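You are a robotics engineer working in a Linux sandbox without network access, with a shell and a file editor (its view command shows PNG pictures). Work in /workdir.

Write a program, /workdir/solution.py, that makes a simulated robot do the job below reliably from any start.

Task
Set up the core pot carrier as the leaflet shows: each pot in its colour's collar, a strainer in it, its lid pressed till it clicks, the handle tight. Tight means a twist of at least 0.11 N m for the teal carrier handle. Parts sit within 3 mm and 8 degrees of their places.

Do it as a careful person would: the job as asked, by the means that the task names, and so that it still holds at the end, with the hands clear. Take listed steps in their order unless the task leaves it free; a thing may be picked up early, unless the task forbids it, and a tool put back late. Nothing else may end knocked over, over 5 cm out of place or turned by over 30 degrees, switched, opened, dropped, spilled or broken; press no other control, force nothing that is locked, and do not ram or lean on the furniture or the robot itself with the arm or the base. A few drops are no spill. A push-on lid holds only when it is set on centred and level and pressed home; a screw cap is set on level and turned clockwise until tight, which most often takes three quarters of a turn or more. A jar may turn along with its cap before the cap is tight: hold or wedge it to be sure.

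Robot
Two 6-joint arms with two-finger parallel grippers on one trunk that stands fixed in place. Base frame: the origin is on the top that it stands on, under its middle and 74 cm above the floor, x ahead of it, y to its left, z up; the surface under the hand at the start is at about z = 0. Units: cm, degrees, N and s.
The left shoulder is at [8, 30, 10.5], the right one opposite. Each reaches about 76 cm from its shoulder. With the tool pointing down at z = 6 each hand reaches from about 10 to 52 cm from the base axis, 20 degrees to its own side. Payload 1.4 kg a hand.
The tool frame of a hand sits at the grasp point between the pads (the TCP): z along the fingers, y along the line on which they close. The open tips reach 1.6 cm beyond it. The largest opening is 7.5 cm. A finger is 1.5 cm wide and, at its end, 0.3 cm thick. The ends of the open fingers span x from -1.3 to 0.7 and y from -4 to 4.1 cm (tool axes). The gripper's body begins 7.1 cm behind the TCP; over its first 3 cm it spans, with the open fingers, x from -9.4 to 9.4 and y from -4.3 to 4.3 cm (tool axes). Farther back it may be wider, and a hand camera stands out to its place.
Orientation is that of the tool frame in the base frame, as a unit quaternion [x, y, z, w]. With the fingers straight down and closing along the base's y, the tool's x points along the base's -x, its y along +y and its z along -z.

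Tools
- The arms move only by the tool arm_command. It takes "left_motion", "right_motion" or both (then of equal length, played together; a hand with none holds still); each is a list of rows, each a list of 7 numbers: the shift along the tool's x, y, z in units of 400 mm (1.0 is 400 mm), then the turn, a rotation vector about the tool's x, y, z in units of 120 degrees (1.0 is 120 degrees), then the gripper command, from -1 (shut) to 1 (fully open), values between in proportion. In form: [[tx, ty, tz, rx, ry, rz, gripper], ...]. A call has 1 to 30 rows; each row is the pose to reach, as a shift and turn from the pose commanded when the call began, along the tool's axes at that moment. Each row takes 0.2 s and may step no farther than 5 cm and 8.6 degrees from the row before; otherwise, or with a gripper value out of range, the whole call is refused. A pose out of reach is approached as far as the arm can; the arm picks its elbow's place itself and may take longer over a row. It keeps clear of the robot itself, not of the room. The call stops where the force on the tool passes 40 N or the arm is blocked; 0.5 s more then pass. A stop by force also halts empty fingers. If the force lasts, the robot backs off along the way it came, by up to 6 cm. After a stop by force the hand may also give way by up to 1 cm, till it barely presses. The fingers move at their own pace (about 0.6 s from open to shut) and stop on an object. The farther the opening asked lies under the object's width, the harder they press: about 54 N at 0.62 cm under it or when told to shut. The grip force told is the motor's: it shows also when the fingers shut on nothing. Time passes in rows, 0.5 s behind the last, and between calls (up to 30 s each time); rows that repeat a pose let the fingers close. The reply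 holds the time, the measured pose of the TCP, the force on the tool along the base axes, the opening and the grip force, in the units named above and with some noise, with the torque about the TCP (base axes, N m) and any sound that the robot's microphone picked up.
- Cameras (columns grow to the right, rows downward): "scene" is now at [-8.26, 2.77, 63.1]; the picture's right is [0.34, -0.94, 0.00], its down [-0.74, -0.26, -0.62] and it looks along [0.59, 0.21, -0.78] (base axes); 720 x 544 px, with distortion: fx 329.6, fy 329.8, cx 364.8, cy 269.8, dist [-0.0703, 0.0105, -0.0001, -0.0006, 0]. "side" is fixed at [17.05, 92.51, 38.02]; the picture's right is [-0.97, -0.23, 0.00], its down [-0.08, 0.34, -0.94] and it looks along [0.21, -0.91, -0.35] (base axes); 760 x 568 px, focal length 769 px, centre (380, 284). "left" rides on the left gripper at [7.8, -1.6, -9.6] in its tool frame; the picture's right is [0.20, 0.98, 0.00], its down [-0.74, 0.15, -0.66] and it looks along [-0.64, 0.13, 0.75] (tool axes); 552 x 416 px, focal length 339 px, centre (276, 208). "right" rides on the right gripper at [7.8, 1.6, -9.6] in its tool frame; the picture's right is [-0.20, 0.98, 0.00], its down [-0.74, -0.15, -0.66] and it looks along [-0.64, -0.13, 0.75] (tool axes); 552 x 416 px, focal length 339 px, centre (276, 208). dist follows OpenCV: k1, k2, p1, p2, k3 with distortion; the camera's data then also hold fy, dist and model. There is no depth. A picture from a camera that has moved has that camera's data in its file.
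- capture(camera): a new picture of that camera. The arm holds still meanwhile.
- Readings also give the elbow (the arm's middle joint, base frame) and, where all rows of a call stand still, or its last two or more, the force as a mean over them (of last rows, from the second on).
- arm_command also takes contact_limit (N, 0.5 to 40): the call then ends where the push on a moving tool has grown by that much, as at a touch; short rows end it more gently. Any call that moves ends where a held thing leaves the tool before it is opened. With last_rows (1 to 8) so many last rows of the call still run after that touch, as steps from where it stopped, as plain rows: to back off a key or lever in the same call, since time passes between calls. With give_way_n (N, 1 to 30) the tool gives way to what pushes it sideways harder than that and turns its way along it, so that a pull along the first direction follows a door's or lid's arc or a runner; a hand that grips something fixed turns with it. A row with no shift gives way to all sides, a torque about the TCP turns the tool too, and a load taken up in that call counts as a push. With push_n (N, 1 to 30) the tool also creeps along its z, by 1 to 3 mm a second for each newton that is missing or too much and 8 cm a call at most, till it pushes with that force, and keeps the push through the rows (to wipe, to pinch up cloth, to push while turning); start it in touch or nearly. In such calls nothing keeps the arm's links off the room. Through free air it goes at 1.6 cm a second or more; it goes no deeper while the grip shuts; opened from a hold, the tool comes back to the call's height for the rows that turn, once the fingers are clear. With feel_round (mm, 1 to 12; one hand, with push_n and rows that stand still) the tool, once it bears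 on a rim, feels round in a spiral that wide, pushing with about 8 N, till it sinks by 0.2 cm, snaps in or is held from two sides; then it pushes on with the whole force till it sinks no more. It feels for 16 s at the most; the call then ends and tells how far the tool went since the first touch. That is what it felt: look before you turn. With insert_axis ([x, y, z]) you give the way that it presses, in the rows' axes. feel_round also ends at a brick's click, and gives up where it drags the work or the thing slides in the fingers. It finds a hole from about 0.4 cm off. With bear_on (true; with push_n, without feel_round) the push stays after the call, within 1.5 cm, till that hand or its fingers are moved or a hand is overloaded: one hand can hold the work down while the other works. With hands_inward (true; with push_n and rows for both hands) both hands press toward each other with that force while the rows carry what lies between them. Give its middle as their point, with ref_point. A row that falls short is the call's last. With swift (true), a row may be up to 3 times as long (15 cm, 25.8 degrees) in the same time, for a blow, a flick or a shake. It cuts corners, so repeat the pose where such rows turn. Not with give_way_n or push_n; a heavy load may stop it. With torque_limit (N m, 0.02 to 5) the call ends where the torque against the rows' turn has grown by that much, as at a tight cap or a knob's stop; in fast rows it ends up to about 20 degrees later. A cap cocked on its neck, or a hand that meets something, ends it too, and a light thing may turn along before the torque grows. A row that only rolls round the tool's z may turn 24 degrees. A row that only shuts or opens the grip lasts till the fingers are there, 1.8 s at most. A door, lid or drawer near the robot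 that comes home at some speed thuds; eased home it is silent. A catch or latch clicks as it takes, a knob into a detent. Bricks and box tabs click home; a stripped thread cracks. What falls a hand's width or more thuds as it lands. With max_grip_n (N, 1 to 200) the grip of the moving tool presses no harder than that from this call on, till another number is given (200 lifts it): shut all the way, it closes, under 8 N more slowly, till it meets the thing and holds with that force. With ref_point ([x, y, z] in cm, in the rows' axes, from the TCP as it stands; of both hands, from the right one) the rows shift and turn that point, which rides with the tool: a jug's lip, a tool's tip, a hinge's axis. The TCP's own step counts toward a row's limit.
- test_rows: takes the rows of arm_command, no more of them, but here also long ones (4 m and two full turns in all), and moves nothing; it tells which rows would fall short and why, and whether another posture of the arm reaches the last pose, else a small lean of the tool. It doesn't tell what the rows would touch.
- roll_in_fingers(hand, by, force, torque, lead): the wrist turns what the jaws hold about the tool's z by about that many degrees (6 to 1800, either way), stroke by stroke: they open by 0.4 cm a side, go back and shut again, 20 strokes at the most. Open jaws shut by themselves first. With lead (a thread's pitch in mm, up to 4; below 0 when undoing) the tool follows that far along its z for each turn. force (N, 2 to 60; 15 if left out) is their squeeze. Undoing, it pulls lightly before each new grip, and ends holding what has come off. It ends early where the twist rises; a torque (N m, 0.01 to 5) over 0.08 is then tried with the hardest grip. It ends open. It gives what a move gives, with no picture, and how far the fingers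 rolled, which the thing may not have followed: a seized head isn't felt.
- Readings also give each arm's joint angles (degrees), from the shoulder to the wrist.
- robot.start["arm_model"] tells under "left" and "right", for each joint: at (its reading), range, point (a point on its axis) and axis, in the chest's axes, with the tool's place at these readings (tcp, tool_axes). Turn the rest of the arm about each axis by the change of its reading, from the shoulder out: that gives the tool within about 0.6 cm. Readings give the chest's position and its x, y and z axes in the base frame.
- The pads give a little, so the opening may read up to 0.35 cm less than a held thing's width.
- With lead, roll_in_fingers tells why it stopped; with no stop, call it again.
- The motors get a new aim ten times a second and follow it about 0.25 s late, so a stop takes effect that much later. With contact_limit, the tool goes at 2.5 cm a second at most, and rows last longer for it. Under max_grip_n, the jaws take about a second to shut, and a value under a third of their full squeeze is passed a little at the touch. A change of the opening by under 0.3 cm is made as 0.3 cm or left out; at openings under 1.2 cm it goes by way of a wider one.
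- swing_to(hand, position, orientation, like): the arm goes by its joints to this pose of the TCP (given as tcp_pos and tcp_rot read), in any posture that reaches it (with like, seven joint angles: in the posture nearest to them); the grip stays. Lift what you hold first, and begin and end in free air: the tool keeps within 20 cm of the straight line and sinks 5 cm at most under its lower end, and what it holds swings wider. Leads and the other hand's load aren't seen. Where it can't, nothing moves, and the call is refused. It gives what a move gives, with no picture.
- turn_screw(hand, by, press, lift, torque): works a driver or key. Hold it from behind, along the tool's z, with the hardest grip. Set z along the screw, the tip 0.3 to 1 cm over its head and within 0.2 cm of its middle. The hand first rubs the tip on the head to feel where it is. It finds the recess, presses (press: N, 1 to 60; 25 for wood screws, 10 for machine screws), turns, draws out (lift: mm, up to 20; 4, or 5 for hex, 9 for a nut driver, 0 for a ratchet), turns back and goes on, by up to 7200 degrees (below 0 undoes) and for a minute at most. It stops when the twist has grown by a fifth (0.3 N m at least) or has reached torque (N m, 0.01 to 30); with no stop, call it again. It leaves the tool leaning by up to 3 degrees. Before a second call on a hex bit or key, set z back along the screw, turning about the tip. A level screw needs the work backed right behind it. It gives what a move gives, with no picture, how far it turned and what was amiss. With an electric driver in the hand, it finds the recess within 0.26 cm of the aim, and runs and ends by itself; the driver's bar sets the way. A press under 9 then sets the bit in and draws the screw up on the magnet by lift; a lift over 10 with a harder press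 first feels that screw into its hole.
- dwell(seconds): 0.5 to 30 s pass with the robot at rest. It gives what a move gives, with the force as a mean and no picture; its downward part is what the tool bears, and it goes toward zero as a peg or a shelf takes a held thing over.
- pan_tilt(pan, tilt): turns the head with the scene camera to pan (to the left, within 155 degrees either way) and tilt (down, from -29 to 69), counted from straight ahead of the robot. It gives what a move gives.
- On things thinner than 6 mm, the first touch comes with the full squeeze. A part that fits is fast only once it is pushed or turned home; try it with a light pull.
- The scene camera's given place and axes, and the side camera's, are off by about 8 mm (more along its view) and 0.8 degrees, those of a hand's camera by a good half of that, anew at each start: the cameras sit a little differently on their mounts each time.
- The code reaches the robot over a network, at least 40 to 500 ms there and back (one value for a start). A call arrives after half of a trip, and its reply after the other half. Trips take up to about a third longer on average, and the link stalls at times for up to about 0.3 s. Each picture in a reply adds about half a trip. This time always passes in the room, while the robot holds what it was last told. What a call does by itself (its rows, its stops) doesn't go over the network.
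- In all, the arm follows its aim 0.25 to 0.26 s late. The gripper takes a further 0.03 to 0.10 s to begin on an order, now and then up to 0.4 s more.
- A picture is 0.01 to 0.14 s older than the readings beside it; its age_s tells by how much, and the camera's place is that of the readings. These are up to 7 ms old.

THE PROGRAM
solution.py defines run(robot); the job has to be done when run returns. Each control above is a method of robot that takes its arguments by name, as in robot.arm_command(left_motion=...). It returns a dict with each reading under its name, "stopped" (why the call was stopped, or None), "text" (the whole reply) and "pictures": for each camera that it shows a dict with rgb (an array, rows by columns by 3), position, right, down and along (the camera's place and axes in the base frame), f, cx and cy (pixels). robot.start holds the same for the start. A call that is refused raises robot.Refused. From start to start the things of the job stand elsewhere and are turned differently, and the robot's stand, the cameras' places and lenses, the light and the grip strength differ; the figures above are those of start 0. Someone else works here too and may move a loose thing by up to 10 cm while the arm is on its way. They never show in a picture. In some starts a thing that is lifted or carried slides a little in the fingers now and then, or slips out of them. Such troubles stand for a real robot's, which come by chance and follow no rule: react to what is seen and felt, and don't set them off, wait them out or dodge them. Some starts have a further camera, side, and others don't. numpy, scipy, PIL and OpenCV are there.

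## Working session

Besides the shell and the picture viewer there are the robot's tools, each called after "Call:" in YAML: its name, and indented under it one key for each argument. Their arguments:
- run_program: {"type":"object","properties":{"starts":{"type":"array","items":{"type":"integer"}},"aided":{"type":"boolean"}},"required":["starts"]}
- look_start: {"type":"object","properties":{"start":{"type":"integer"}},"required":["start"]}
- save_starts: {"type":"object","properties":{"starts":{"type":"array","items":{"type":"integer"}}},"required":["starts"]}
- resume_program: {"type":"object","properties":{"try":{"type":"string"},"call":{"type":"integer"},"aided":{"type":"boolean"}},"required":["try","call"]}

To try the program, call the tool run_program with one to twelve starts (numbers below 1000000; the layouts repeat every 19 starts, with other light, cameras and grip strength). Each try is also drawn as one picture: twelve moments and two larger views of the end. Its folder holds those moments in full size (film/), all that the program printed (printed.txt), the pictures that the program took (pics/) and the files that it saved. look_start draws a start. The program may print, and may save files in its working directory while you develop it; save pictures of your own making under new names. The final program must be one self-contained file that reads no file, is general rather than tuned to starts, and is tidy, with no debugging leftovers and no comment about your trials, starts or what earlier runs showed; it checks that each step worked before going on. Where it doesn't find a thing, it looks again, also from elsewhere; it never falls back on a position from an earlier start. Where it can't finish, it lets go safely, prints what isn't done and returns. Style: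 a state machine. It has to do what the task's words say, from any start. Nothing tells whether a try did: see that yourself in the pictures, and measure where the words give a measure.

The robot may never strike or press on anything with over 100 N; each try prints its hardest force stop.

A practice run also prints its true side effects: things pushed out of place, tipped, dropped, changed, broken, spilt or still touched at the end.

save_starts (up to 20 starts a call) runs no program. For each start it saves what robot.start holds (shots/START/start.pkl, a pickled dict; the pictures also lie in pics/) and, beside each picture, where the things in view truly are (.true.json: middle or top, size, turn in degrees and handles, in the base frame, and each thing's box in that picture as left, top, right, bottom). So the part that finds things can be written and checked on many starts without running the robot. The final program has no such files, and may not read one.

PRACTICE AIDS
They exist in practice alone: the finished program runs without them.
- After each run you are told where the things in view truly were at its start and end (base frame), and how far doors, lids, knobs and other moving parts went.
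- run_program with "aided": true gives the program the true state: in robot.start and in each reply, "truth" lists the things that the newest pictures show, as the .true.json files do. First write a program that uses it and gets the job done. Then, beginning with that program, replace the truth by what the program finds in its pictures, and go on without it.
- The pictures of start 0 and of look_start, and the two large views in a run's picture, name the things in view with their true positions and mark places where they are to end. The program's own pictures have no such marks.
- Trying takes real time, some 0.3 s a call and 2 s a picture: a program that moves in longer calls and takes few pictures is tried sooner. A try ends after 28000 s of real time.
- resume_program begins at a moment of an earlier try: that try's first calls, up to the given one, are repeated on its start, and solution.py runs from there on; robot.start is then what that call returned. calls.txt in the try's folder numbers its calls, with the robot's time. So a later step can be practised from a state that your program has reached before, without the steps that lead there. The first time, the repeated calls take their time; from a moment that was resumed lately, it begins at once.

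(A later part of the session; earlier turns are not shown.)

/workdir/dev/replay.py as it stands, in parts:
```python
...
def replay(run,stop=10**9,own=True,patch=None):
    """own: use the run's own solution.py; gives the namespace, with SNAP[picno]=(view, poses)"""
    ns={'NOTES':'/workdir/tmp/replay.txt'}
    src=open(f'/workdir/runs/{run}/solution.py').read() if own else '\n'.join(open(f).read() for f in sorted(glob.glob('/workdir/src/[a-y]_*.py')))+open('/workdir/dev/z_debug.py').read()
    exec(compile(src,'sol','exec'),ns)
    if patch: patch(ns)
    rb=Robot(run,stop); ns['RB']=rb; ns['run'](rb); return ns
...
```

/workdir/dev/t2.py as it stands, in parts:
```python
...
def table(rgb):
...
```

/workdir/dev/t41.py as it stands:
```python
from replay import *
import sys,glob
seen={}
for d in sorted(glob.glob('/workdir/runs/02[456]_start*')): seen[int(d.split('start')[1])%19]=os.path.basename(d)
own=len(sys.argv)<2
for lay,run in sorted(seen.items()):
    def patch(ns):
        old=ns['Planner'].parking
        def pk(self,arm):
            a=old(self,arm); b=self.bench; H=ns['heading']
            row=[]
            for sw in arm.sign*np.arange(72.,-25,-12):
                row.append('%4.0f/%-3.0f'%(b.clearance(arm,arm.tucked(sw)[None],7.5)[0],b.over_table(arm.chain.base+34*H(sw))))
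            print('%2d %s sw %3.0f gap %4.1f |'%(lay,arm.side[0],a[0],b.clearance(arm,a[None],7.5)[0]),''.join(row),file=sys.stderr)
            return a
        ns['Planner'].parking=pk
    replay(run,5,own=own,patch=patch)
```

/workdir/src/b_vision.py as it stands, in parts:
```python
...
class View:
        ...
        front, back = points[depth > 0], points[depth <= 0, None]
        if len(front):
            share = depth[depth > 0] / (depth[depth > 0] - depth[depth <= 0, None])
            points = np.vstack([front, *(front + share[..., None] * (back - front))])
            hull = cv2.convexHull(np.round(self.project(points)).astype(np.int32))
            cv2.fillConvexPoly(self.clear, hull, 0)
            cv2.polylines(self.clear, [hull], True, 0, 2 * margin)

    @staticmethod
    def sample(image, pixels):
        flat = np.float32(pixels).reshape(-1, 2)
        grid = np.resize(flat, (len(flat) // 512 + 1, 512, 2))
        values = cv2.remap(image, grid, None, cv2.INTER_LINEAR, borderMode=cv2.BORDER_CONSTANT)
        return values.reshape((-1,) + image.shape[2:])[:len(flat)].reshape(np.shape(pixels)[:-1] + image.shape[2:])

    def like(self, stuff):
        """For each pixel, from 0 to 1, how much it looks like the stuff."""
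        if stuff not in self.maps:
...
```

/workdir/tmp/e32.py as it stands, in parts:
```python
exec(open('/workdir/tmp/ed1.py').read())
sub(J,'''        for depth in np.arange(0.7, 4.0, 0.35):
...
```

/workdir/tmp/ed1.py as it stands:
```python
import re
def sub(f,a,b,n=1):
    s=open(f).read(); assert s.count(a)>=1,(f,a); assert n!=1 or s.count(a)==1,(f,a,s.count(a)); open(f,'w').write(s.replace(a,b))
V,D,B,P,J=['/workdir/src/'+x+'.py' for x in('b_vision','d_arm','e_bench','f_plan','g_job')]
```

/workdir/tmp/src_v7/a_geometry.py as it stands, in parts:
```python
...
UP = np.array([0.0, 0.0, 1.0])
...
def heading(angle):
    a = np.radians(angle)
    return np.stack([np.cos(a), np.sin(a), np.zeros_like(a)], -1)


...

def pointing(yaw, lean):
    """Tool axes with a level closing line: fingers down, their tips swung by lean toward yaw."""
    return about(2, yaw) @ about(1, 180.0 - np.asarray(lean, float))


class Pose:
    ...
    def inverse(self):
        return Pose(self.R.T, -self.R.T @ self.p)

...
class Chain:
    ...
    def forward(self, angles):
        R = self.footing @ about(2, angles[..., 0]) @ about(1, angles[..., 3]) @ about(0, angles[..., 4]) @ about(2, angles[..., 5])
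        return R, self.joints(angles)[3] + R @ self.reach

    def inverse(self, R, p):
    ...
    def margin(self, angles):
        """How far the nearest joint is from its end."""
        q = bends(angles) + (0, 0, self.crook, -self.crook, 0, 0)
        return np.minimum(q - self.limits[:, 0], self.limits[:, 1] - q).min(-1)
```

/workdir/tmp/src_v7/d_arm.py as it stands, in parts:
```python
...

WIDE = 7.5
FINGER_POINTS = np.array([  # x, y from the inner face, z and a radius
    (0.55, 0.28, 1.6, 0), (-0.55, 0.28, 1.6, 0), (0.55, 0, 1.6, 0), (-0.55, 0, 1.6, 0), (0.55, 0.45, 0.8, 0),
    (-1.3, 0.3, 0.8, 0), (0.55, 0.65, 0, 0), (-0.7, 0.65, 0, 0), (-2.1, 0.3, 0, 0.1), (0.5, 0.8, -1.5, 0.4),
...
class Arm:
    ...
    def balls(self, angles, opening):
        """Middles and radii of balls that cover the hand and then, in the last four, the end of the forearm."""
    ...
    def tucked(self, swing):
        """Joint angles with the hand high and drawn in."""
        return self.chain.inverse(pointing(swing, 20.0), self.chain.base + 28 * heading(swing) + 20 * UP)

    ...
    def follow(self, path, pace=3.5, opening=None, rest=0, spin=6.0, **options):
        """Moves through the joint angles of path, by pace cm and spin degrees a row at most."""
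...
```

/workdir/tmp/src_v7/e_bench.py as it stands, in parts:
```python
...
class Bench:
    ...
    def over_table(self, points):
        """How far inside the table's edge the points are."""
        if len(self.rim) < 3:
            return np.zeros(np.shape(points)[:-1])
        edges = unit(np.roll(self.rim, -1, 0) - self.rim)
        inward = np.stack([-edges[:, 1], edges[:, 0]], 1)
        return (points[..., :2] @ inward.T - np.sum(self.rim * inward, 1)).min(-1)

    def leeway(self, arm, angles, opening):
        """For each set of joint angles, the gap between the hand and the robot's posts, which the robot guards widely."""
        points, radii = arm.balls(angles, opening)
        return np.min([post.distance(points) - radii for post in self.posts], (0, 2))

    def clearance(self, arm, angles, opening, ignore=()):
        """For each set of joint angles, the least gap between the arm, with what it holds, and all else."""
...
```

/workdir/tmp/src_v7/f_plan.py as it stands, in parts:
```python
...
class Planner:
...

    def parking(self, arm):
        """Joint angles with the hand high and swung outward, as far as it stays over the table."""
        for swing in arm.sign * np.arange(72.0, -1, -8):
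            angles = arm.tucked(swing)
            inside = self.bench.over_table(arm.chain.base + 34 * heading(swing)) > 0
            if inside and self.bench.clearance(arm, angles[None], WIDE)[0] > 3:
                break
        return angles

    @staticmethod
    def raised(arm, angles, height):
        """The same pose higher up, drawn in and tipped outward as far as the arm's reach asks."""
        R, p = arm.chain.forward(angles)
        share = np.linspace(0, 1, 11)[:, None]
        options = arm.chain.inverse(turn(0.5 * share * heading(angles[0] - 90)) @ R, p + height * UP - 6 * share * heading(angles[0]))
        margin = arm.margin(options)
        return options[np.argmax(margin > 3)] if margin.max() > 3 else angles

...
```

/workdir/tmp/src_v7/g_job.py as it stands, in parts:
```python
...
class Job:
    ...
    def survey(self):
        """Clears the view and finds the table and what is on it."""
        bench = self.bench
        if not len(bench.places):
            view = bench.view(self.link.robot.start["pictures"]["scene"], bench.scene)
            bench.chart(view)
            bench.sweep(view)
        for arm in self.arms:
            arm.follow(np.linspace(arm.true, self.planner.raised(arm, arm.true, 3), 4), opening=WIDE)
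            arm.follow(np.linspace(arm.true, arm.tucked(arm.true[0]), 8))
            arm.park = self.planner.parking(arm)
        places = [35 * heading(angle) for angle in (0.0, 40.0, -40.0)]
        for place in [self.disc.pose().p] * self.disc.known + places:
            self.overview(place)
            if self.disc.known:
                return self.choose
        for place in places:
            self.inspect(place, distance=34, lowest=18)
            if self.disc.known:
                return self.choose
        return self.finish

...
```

View /workdir/runs/026_start131/film/06_392s.png

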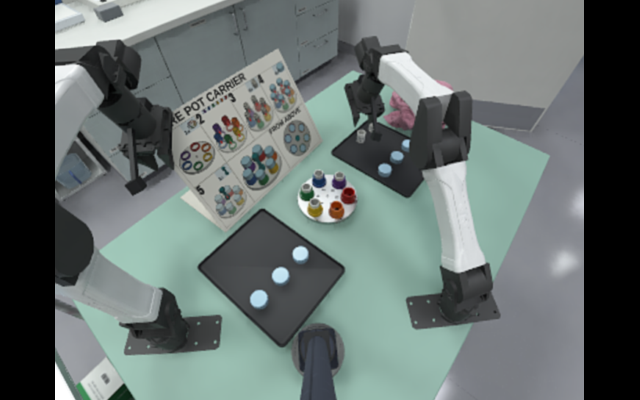

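```bash
cd /workdir/dev && cat > t42.py <<'EOF'
from replay import *
import sys,glob
for run in ('026_start131','026_start135','026_start127','026_start120'):
    def patch(ns):
        old=ns['Planner'].parking
        def pk(self,arm):
            a=old(self,arm); b=self.bench; H=ns['heading']
            if (arm.side=='left')==(run!='026_start120'):
              for r,z,lean in ((28,20,20),(24,20,20),(22,20,20),(20,20,20),(22,20,10),(22,22,20)):
                T=lambda sw: arm.chain.inverse(ns['pointing'](sw,lean),arm.chain.base+r*H(sw)+z*ns['UP'])
                row=['%4.0f/%-3.0f'%(b.clearance(arm,T(sw)[None],7.5)[0],b.over_table(arm.chain.base+(r+6)*H(sw))) for sw in arm.sign*np.arange(72.,-25,-12)]
                print(run[-3:],r,z,lean,T(0.)[1:4].round(0),'m%2.0f lee %.0f'%(arm.margin(T(0.)),b.leeway(arm,T(0.)[None],7.5)[0]),''.join(row),file=sys.stderr)
            return a
        ns['Planner'].parking=pk
    replay(run,5,patch=patch)
EOF
python t42.py 2>&1 >/dev/null | cut -c1-140; grep -n "tucked\|\.park\b" ../src/*.py | cut -c1-170
```

```text
131 28 20 20 [ -4.  74. 161.] m15 lee 18   10/-9   10/-8   10/-6   10/-3    4/-2   -1/2    -0/6    -0/11    4/18 
131 24 20 20 [-12.  72. 161.] m14 lee 16    8/-6    8/-4    8/-2    8/1     6/2     0/5     1/9     2/14    5/19 
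131 22 20 20 [-17.  71. 161.] m13 lee 15    7/-4    7/-2    7/-0    7/2     6/4     2/7     3/10    3/15    6/20 
131 20 20 20 [-21.  70. 161.] m11 lee 15    6/-2    6/-0    6/2     6/4     6/6     3/8     4/12    4/16    6/21 
131 22 20 10 [ -8.  73. 171.] m 4 lee 17    6/-4    6/-2    6/-0    6/2     6/4     0/7     2/10    2/15    6/20 
131 22 22 20 [-15.  67. 161.] m 8 lee 17    7/-4    7/-2    7/-0    7/2     7/4     3/7     4/10    4/15    7/20 
135 28 20 20 [ -4.  74. 161.] m15 lee 18   10/-9   10/-7   10/-4   10/-3    4/-1   -1/2     0/7     1/12    6/19 
135 24 20 20 [-12.  72. 161.] m14 lee 16    8/-5    8/-4    8/-1    8/1     6/3     1/6     2/10    4/14    7/20 
135 22 20 20 [-17.  71. 161.] m13 lee 15    7/-3    7/-2    7/1     7/3     6/5     3/7     3/11    5/16    7/21 
135 20 20 20 [-21.  70. 161.] m11 lee 15    6/-1    6/0     6/3     6/5     6/7     5/9     5/12    6/17    6/22 
135 22 20 10 [ -8.  73. 171.] m 4 lee 17    6/-3    6/-2    6/1     6/3     6/5     1/7     2/11    3/16    6/21 
135 22 22 20 [-15.  67. 161.] m 8 lee 17    7/-3    7/-2    7/1     7/3     7/5     4/7     4/11    6/16    7/21 
127 28 20 20 [ -4.  74. 161.] m15 lee 18   10/-7   10/-6   10/-3   10/-1   10/1    10/4     8/9     8/14   10/21 
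127 24 20 20 [-12.  72. 161.] m14 lee 16    8/-4    8/-2    8/0     8/3     8/5     8/8     8/12    8/16    8/22 
127 22 20 20 [-17.  71. 161.] m13 lee 15    7/-2    7/-0    7/2     7/5     7/7     7/9     7/13    7/18    7/23 
127 20 20 20 [-21.  70. 161.] m11 lee 15    6/-1    6/2     6/4     6/7     6/8     6/11    6/14    6/19    6/23 
127 22 20 10 [ -8.  73. 171.] m 4 lee 17    6/-2    6/-0    6/2     6/5     6/7     6/9     6/13    6/18    6/23 
127 22 22 20 [-15.  67. 161.] m 8 lee 17    7/-2    7/-0    7/2     7/5     7/7     7/9     7/13    7/18    7/23 
120 28 20 20 [ -4.  74. 161.] m15 lee 18   10/-17  10/-15  10/-12   8/-8    5/-3    4/4     4/10    5/18    8/25 
120 24 20 20 [-12.  73. 161.] m14 lee 16    8/-13   8/-12   8/-9    8/-5    6/-0    5/5     5/11    6/17    8/24 
120 22 20 20 [-17.  71. 161.] m13 lee 15    7/-11   7/-10   7/-7    7/-4    6/1     6/6     6/12    7/17    7/23 
120 20 20 20 [-21.  70. 161.] m11 lee 15    6/-9    6/-8    6/-6    6/-2    6/2     6/7     6/12    6/17    6/23 
120 22 20 10 [ -8.  73. 171.] m 4 lee 17    6/-11   6/-10   7/-7    7/-4    6/1     6/6     6/12    6/17    6/23 
120 22 22 20 [-15.  67. 161.] m 8 lee 17    7/-11   7/-10   7/-7    7/-4    7/1     7/6     7/12    7/17    7/23 
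../src/d_arm.py:41:        self.park = self.tucked(self.true[0])
../src/d_arm.py:48:        return abs(self.true - self.park).max() < 8
../src/d_arm.py:135:    def tucked(self, swing):
../src/e_bench.py:386:                balls += [(Pose(*other.chain.forward(other.park))((-2, 0, -7)), 13)]
../src/e_bench.py:387:                balls += [(joint, 9) for joint in other.chain.joints(other.park)]
../src/f_plan.py:277:            angles = arm.tucked(swing)
../src/f_plan.py:304:        ways += [[way[0], arm.tucked(start[0]), arm.tucked(goal[0]), way[1]] for way in (ways[1], ways[3])]
../src/g_job.py:58:            arm.follow(self.planner.route(arm, arm.park, arm.opening))
../src/g_job.py:63:                self.park(other)
../src/g_job.py:80:            self.park(arm)
../src/g_job.py:198:            arm.follow(np.linspace(arm.true, arm.tucked(arm.true[0]), 8))
../src/g_job.py:199:            arm.park = self.planner.parking(arm)
../src/g_job.py:589:            self.park(arm)
```

```bash
cd /workdir && python - <<'EOF'
exec(open('/workdir/tmp/ed1.py').read())
sub(D,"""        self.park = self.tucked(self.true[0])
""","""        self.tuck = TUCKS[0]
        self.park = self.tucked(self.true[0])
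""")
sub(D,"self.chain.base + 28 * heading(swing) + 20 * UP)","self.chain.base + self.tuck * heading(swing) + 20 * UP)")
sub(D,"WIDE = 7.5\n","WIDE = 7.5\nTUCKS = (28, 24, 20)  # how far from its arm's base a hand may be parked\n")
s=open(P).read()
a=s.index('    def parking(self, arm):'); b=s.index('    @staticmethod\n    def raised')
s=s[:a]+'''    def parking(self, arm):
        """Joint angles with the hand high, drawn in till it swings freely, and turned outward while over the table."""
        outward = np.arange(-24.0, 73, 8)
        for tuck in TUCKS:
            arm.tuck = tuck
            angles = np.array([arm.tucked(arm.sign * swing) for swing in outward])
            gaps = self.bench.clearance(arm, angles, WIDE)
            if gaps.min() > 3:
                break
        inside = self.bench.over_table(arm.chain.base + (arm.tuck + 6) * heading(arm.sign * outward)) > 0
        return angles[np.argmax(np.minimum(gaps, 3) + np.where(inside, 1 + outward / 100, -abs(outward) / 100))]

'''+s[b:]
open(P,'w').write(s)
sub(J,"""            arm.follow(np.linspace(arm.true, self.planner.raised(arm, arm.true, 3), 4), opening=WIDE)
            arm.follow(np.linspace(arm.true, arm.tucked(arm.true[0]), 8))
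            arm.park = self.planner.parking(arm)
""","""            arm.park = self.planner.parking(arm)
            arm.follow(np.linspace(arm.true, self.planner.raised(arm, arm.true, 3), 4), opening=WIDE)
            arm.follow(np.linspace(arm.true, arm.tucked(arm.true[0]), 8))
""")
EOF
cd dev && python t41.py new 2>&1 >/dev/null | cut -c1-24 | paste - - - - ; cat > t43.py <<'EOF'
from replay import *
import sys
run=sys.argv[1]
def patch(ns):
    old=ns['Arm'].pass_through
    def pt(self,points,rest,**o):
        b=ns['_S']['job'].bench; L=b.leaflet; pts,rad=self.balls(points,self.opening); d=c=99
        if L:
            loc=L.inverse()(pts); bey=abs(loc-(0.5,0,15))-(0.5,20.75,15)
            d=(np.linalg.norm(np.maximum(bey,0),axis=-1)+np.minimum(bey.max(-1),0)-rad).min()
        if b.cloth: c=(np.linalg.norm(pts-b.cloth[0],axis=-1)-b.cloth[1]-rad).min()
        if min(d,c)<2: print(run[-3:],'#%d'%(ns['RB'].k+1),self.side,'leaf %.1f cloth %.1f'%(d,c),'to',self.chain.forward(points[-1])[1].round(0),'n',len(points),file=sys.stderr)
        return old(self,points,rest,**o)
    ns['Arm'].pass_through=pt
ns=replay(run,patch=patch); print(run,'calls',ns['RB'].k,file=sys.stderr)
EOF
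time (for r in 135 127 120 112; do echo 026_start$r; done | xargs -P2 -n1 python t43.py 2>&1 >/dev/null | sort -s -k1,1 | cut -c1-120 | head -70)
```

```text
 0 l sw  71 gap  9.7 |  	 0 r sw -24 gap  5.5 |  	 1 l sw  16 gap  9.7 |  	 1 r sw -71 gap  9.7 |  
 2 l sw  55 gap  6.2 |  	 2 r sw -24 gap  9.7 |  	 3 l sw  16 gap  9.7 |  	 3 r sw -71 gap  9.7 |  
 4 l sw   8 gap  9.7 |  	 4 r sw -71 gap  9.7 |  	 5 l sw  24 gap  9.7 |  	 5 r sw -71 gap  9.7 |  
 6 l sw  71 gap  9.7 |  	 6 r sw -16 gap  4.4 |  	 7 l sw  24 gap  9.7 |  	 7 r sw -71 gap  9.7 |  
 8 l sw   8 gap  9.7 |  	 8 r sw -71 gap  9.7 |  	 9 l sw  16 gap  9.7 |  	 9 r sw -71 gap  9.7 |  
10 l sw  16 gap  9.7 |  	10 r sw -71 gap  9.7 |  	11 l sw  16 gap  9.7 |  	11 r sw -71 gap  9.7 |  
12 l sw  24 gap  9.7 |  	12 r sw -71 gap  9.7 |  	13 l sw  24 gap  9.7 |  	13 r sw -32 gap  9.7 |  
14 l sw  16 gap  9.7 |  	14 r sw -71 gap  9.7 |  	15 l sw  71 gap  9.7 |  	15 r sw -16 gap  4.0 |  
16 l sw  16 gap  9.7 |  	16 r sw -71 gap  9.7 |  	17 l sw  55 gap  6.2 |  	17 r sw -47 gap  9.7 |  
18 l sw  16 gap  9.7 |  	18 r sw -71 gap  9.7 |  		
026_start112 calls 609
026_start120 calls 580
026_start127 calls 606
026_start135 calls 640
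112 #1 left leaf -0.2 cloth 99.0 to [29. 38. 15.] n 1
112 #2 left leaf -0.9 cloth 99.0 to [33. 37. 20.] n 5
112 #5 left leaf -0.0 cloth 99.0 to [34. 30. 20.] n 4
112 #16 left leaf 1.3 cloth 41.6 to [35. 30. 21.] n 17
112 #24 left leaf 1.9 cloth 49.6 to [26.  8.  7.] n 14
112 #41 left leaf -0.1 cloth 38.7 to [35. 30. 20.] n 16
112 #83 left leaf -0.0 cloth 61.7 to [17. 17.  7.] n 23
112 #100 left leaf -0.3 cloth 36.5 to [35. 30. 20.] n 17
112 #146 left leaf 0.6 cloth 51.5 to [31. 13.  8.] n 13
112 #182 left leaf -0.5 cloth 38.1 to [35. 30. 20.] n 13
112 #203 left leaf 0.1 cloth 66.1 to [21. 22.  8.] n 10
112 #222 left leaf -0.5 cloth 39.6 to [35. 30. 20.] n 13
112 #337 left leaf -0.2 cloth 55.2 to [17.  8.  7.] n 15
112 #362 left leaf -1.1 cloth 38.2 to [35. 30. 20.] n 11
112 #391 left leaf 0.1 cloth 59.9 to [11. 12.  7.] n 14
112 #417 left leaf -1.1 cloth 39.9 to [35. 30. 20.] n 12
120 #3 right leaf 24.4 cloth 0.2 to [ 39. -30.  16.] n 1
120 #4 right leaf 26.3 cloth 1.9 to [ 34. -30.  20.] n 3
120 #10 right leaf 16.5 cloth 1.8 to [31.  4. 15.] n 14
120 #117 right leaf 16.2 cloth 1.4 to [ 37. -18.   3.] n 4
120 #428 left leaf 19.8 cloth 1.3 to [ 31. -17.   2.] n 4
120 #431 left leaf 21.0 cloth 1.7 to [ 31. -17.   6.] n 3
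135 #1 left leaf 1.5 cloth 99.0 to [29. 38. 16.] n 1
135 #2 left leaf 1.3 cloth 99.0 to [33. 37. 20.] n 5
135 #5 left leaf 1.0 cloth 99.0 to [34. 30. 20.] n 6
135 #10 left leaf 1.6 cloth 44.9 to [26.  1. 15.] n 12
135 #16 left leaf 1.5 cloth 43.9 to [34. 30. 21.] n 15
135 #41 left leaf 1.1 cloth 33.6 to [34. 30. 21.] n 15
135 #81 left leaf 0.9 cloth 38.2 to [34. 30. 20.] n 14
135 #106 left leaf 0.8 cloth 38.0 to [34. 30. 20.] n 12
135 #165 left leaf 0.9 cloth 34.2 to [34. 30. 20.] n 13
135 #209 left leaf 0.9 cloth 32.7 to [34. 30. 20.] n 15
135 #263 left leaf 0.9 cloth 35.6 to [34. 30. 20.] n 15
135 #431 left leaf 1.6 cloth 41.1 to [34. 30. 20.] n 11
real	1m31.815s
user	2m46.981s
sys	0m1.955s
```

```bash
cd /workdir && python build.py && wc solution.py && python - <<'EOF'
import ast,re,collections
s=open('/workdir/solution.py').read(); t=ast.parse(s)
words=collections.Counter(re.findall(r'[A-Za-z_][A-Za-z_0-9]*',s))
names=set()
for n in ast.walk(t):
    if isinstance(n,(ast.FunctionDef,ast.ClassDef)): names.add(n.name)
    elif isinstance(n,ast.Name) and isinstance(n.ctx,ast.Store): names.add(n.id)
    elif isinstance(n,ast.Attribute) and isinstance(n.ctx,ast.Store): names.add(n.attr)
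    elif isinstance(n,ast.arg): names.add(n.arg)
print('used once:',[n for n in names if words[n]==1])
print('longest line',max(map(len,s.split('\n'))))
EOF
grep -n -i -E "open\(|pickle|truth|debug|trial|todo|start [0-9]|print\(|import " solution.py | cut -c1-150; grep -n "#" solution.py | sed 's/^\([0-9]*\):.*# /\1 # /' | cut -c1-140; sed -n 112,150p src/e_bench.py | cut -c1-170
```

```text
  2251  13662 115809 solution.py
used once: ['__str__', '__matmul__']
longest line 143
7:import cv2
8:import numpy as np
9:from scipy.linalg import block_diag
10:from scipy.spatial.transform import Rotation
1697:                    print(f"The step '{state.__name__}' was cut short: {trouble!r}")
1701:            print(f"Not done: {kind} ({berth})")
12 # Lengths are in cm and angles in degrees, except where a name or comment says otherwise.
14 # clockwise round the disc
20 # radius, height, bore
21 # radius, from, to
22 # height of a part's foot on the carrier
192 # ---------------------------------------------------------------------------------------------- seeing
194 # log of green over red and of green over blue
211 # Of the tints that the camera sees most, the table's is the least red; the others are greys.
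396 # no edge shows against its own colour
629 # ---------------------------------------------------------------------------------------------- believing
703 # ---------------------------------------------------------------------------------------------- moving
706 # how far from its arm's base a hand may be parked
707 # x, y from the inner face, z and a radius
726 # how far friction keeps each joint behind its command
737 # In its first posture the hand's place is read to a few millimetres, whatever the joints' errors are.
946 # ---------------------------------------------------------------------------------------------- the bench
951 # from this near a camera makes out a part's posture
962 # it has clicked, or has been turned tight
963 # its posture has yet to be seen from close by
1337 # ---------------------------------------------------------------------------------------------- planning
1339 # how high the hand hovers over a place
1340 # of the fingertips over an upright part's foot
1343 # leans of the hand, and what each costs
1345 # The hand's lean as it takes a part and as it leaves it, and what that costs; the part tips by the difference.
1349 # from its back onto its side
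1658 # ---------------------------------------------------------------------------------------------- the job
1662 # N
1663 # Heights of a part's foot: as it arrives over the carrier, as it enters its seat, and as it is let go.
1667 # A lid's way down: its height, its shift toward the side that is lowered first, and its tilt.
1669 # a foot is in its seat under this height
1670 # and this near to the seat's axis
1671 # the share of an outline with which one look is enough
1672 # N
1673 # N m over the drag of the thread and the wrist
1703 # ---- helpers
1844 # ---- states
1963 # the pads square it up
2061 # the lid may have pulled it out
2119 # the farther out, the softer is the arm
            view.pose = view.camera.pose()
            arm.fingers_seen += 1

    def noise(self, view, thing):
        """What one outline may be off by, however sharp it looks."""
        sight = thing.middle() - view.pose.p
        pixel = np.linalg.norm(sight) / view.focal[0]
        tilt = 0.1 if thing is self.disc else 60 * pixel / max(thing.height, 2 * thing.radius)
        noise = spread(0.25 * pixel, tilt, thing.middle() - thing.pose().p)
        depth = 1.2 if view.camera is self.scene or thing.parent in self.arms else 0.4
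        noise[:3, :3] += np.outer(sight, sight) * (depth * pixel / thing.radius) ** 2
        return noise

    def screens(self, view, thing):
        """The drums of other things that may stand between the camera and the thing."""
        sight, found = unit(thing.middle() - view.pose.p), []
        for other in self.parts + [self.disc]:
            if other.known and other is not thing:
                aside = np.linalg.norm(np.cross(other.middle() - view.pose.p, sight))
                if aside < thing.radius + other.radius + (thing.height + other.height) / 2:
                    found += [(drum, other.pose()) for drum in other.drums if not drum.through]
        return found

    def measure(self, view, thing, start=None):
        """Fits the thing's outline; the fit's surprise tells how far that is from what was believed."""
        doubt = self.belief.doubt(thing, view.camera) + self.noise(view, thing)
        pixels = np.sqrt(np.trace(doubt[:3, :3])) * view.focal[0] / np.linalg.norm(thing.middle() - view.pose.p)
        reaches = [reach for reach in (14, 9, 6) if reach < 2 * pixels + 3 and not (start and reach > 6)] + [4, 3, 2]
        fit = fit_outline(view, thing.drums, thing.pose(), doubt, self.screens(view, thing), reaches, start)
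        step = fit.pose.step_from(thing.pose())
        fit.surprise = step @ np.linalg.solve(doubt, step)
        return fit

    def confirm(self, view, thing, start=None, least=0.5):
        """Measures the thing and takes the result in, if it is sound. Gives the fit's support then, else 0."""
        fit = self.measure(view, thing, start)
        if fit.support < least or fit.hits < 14 or fit.surprise > 30:
            return 0.0
        self.belief.absorb(thing, view.camera, fit, self.noise(view, thing))
```

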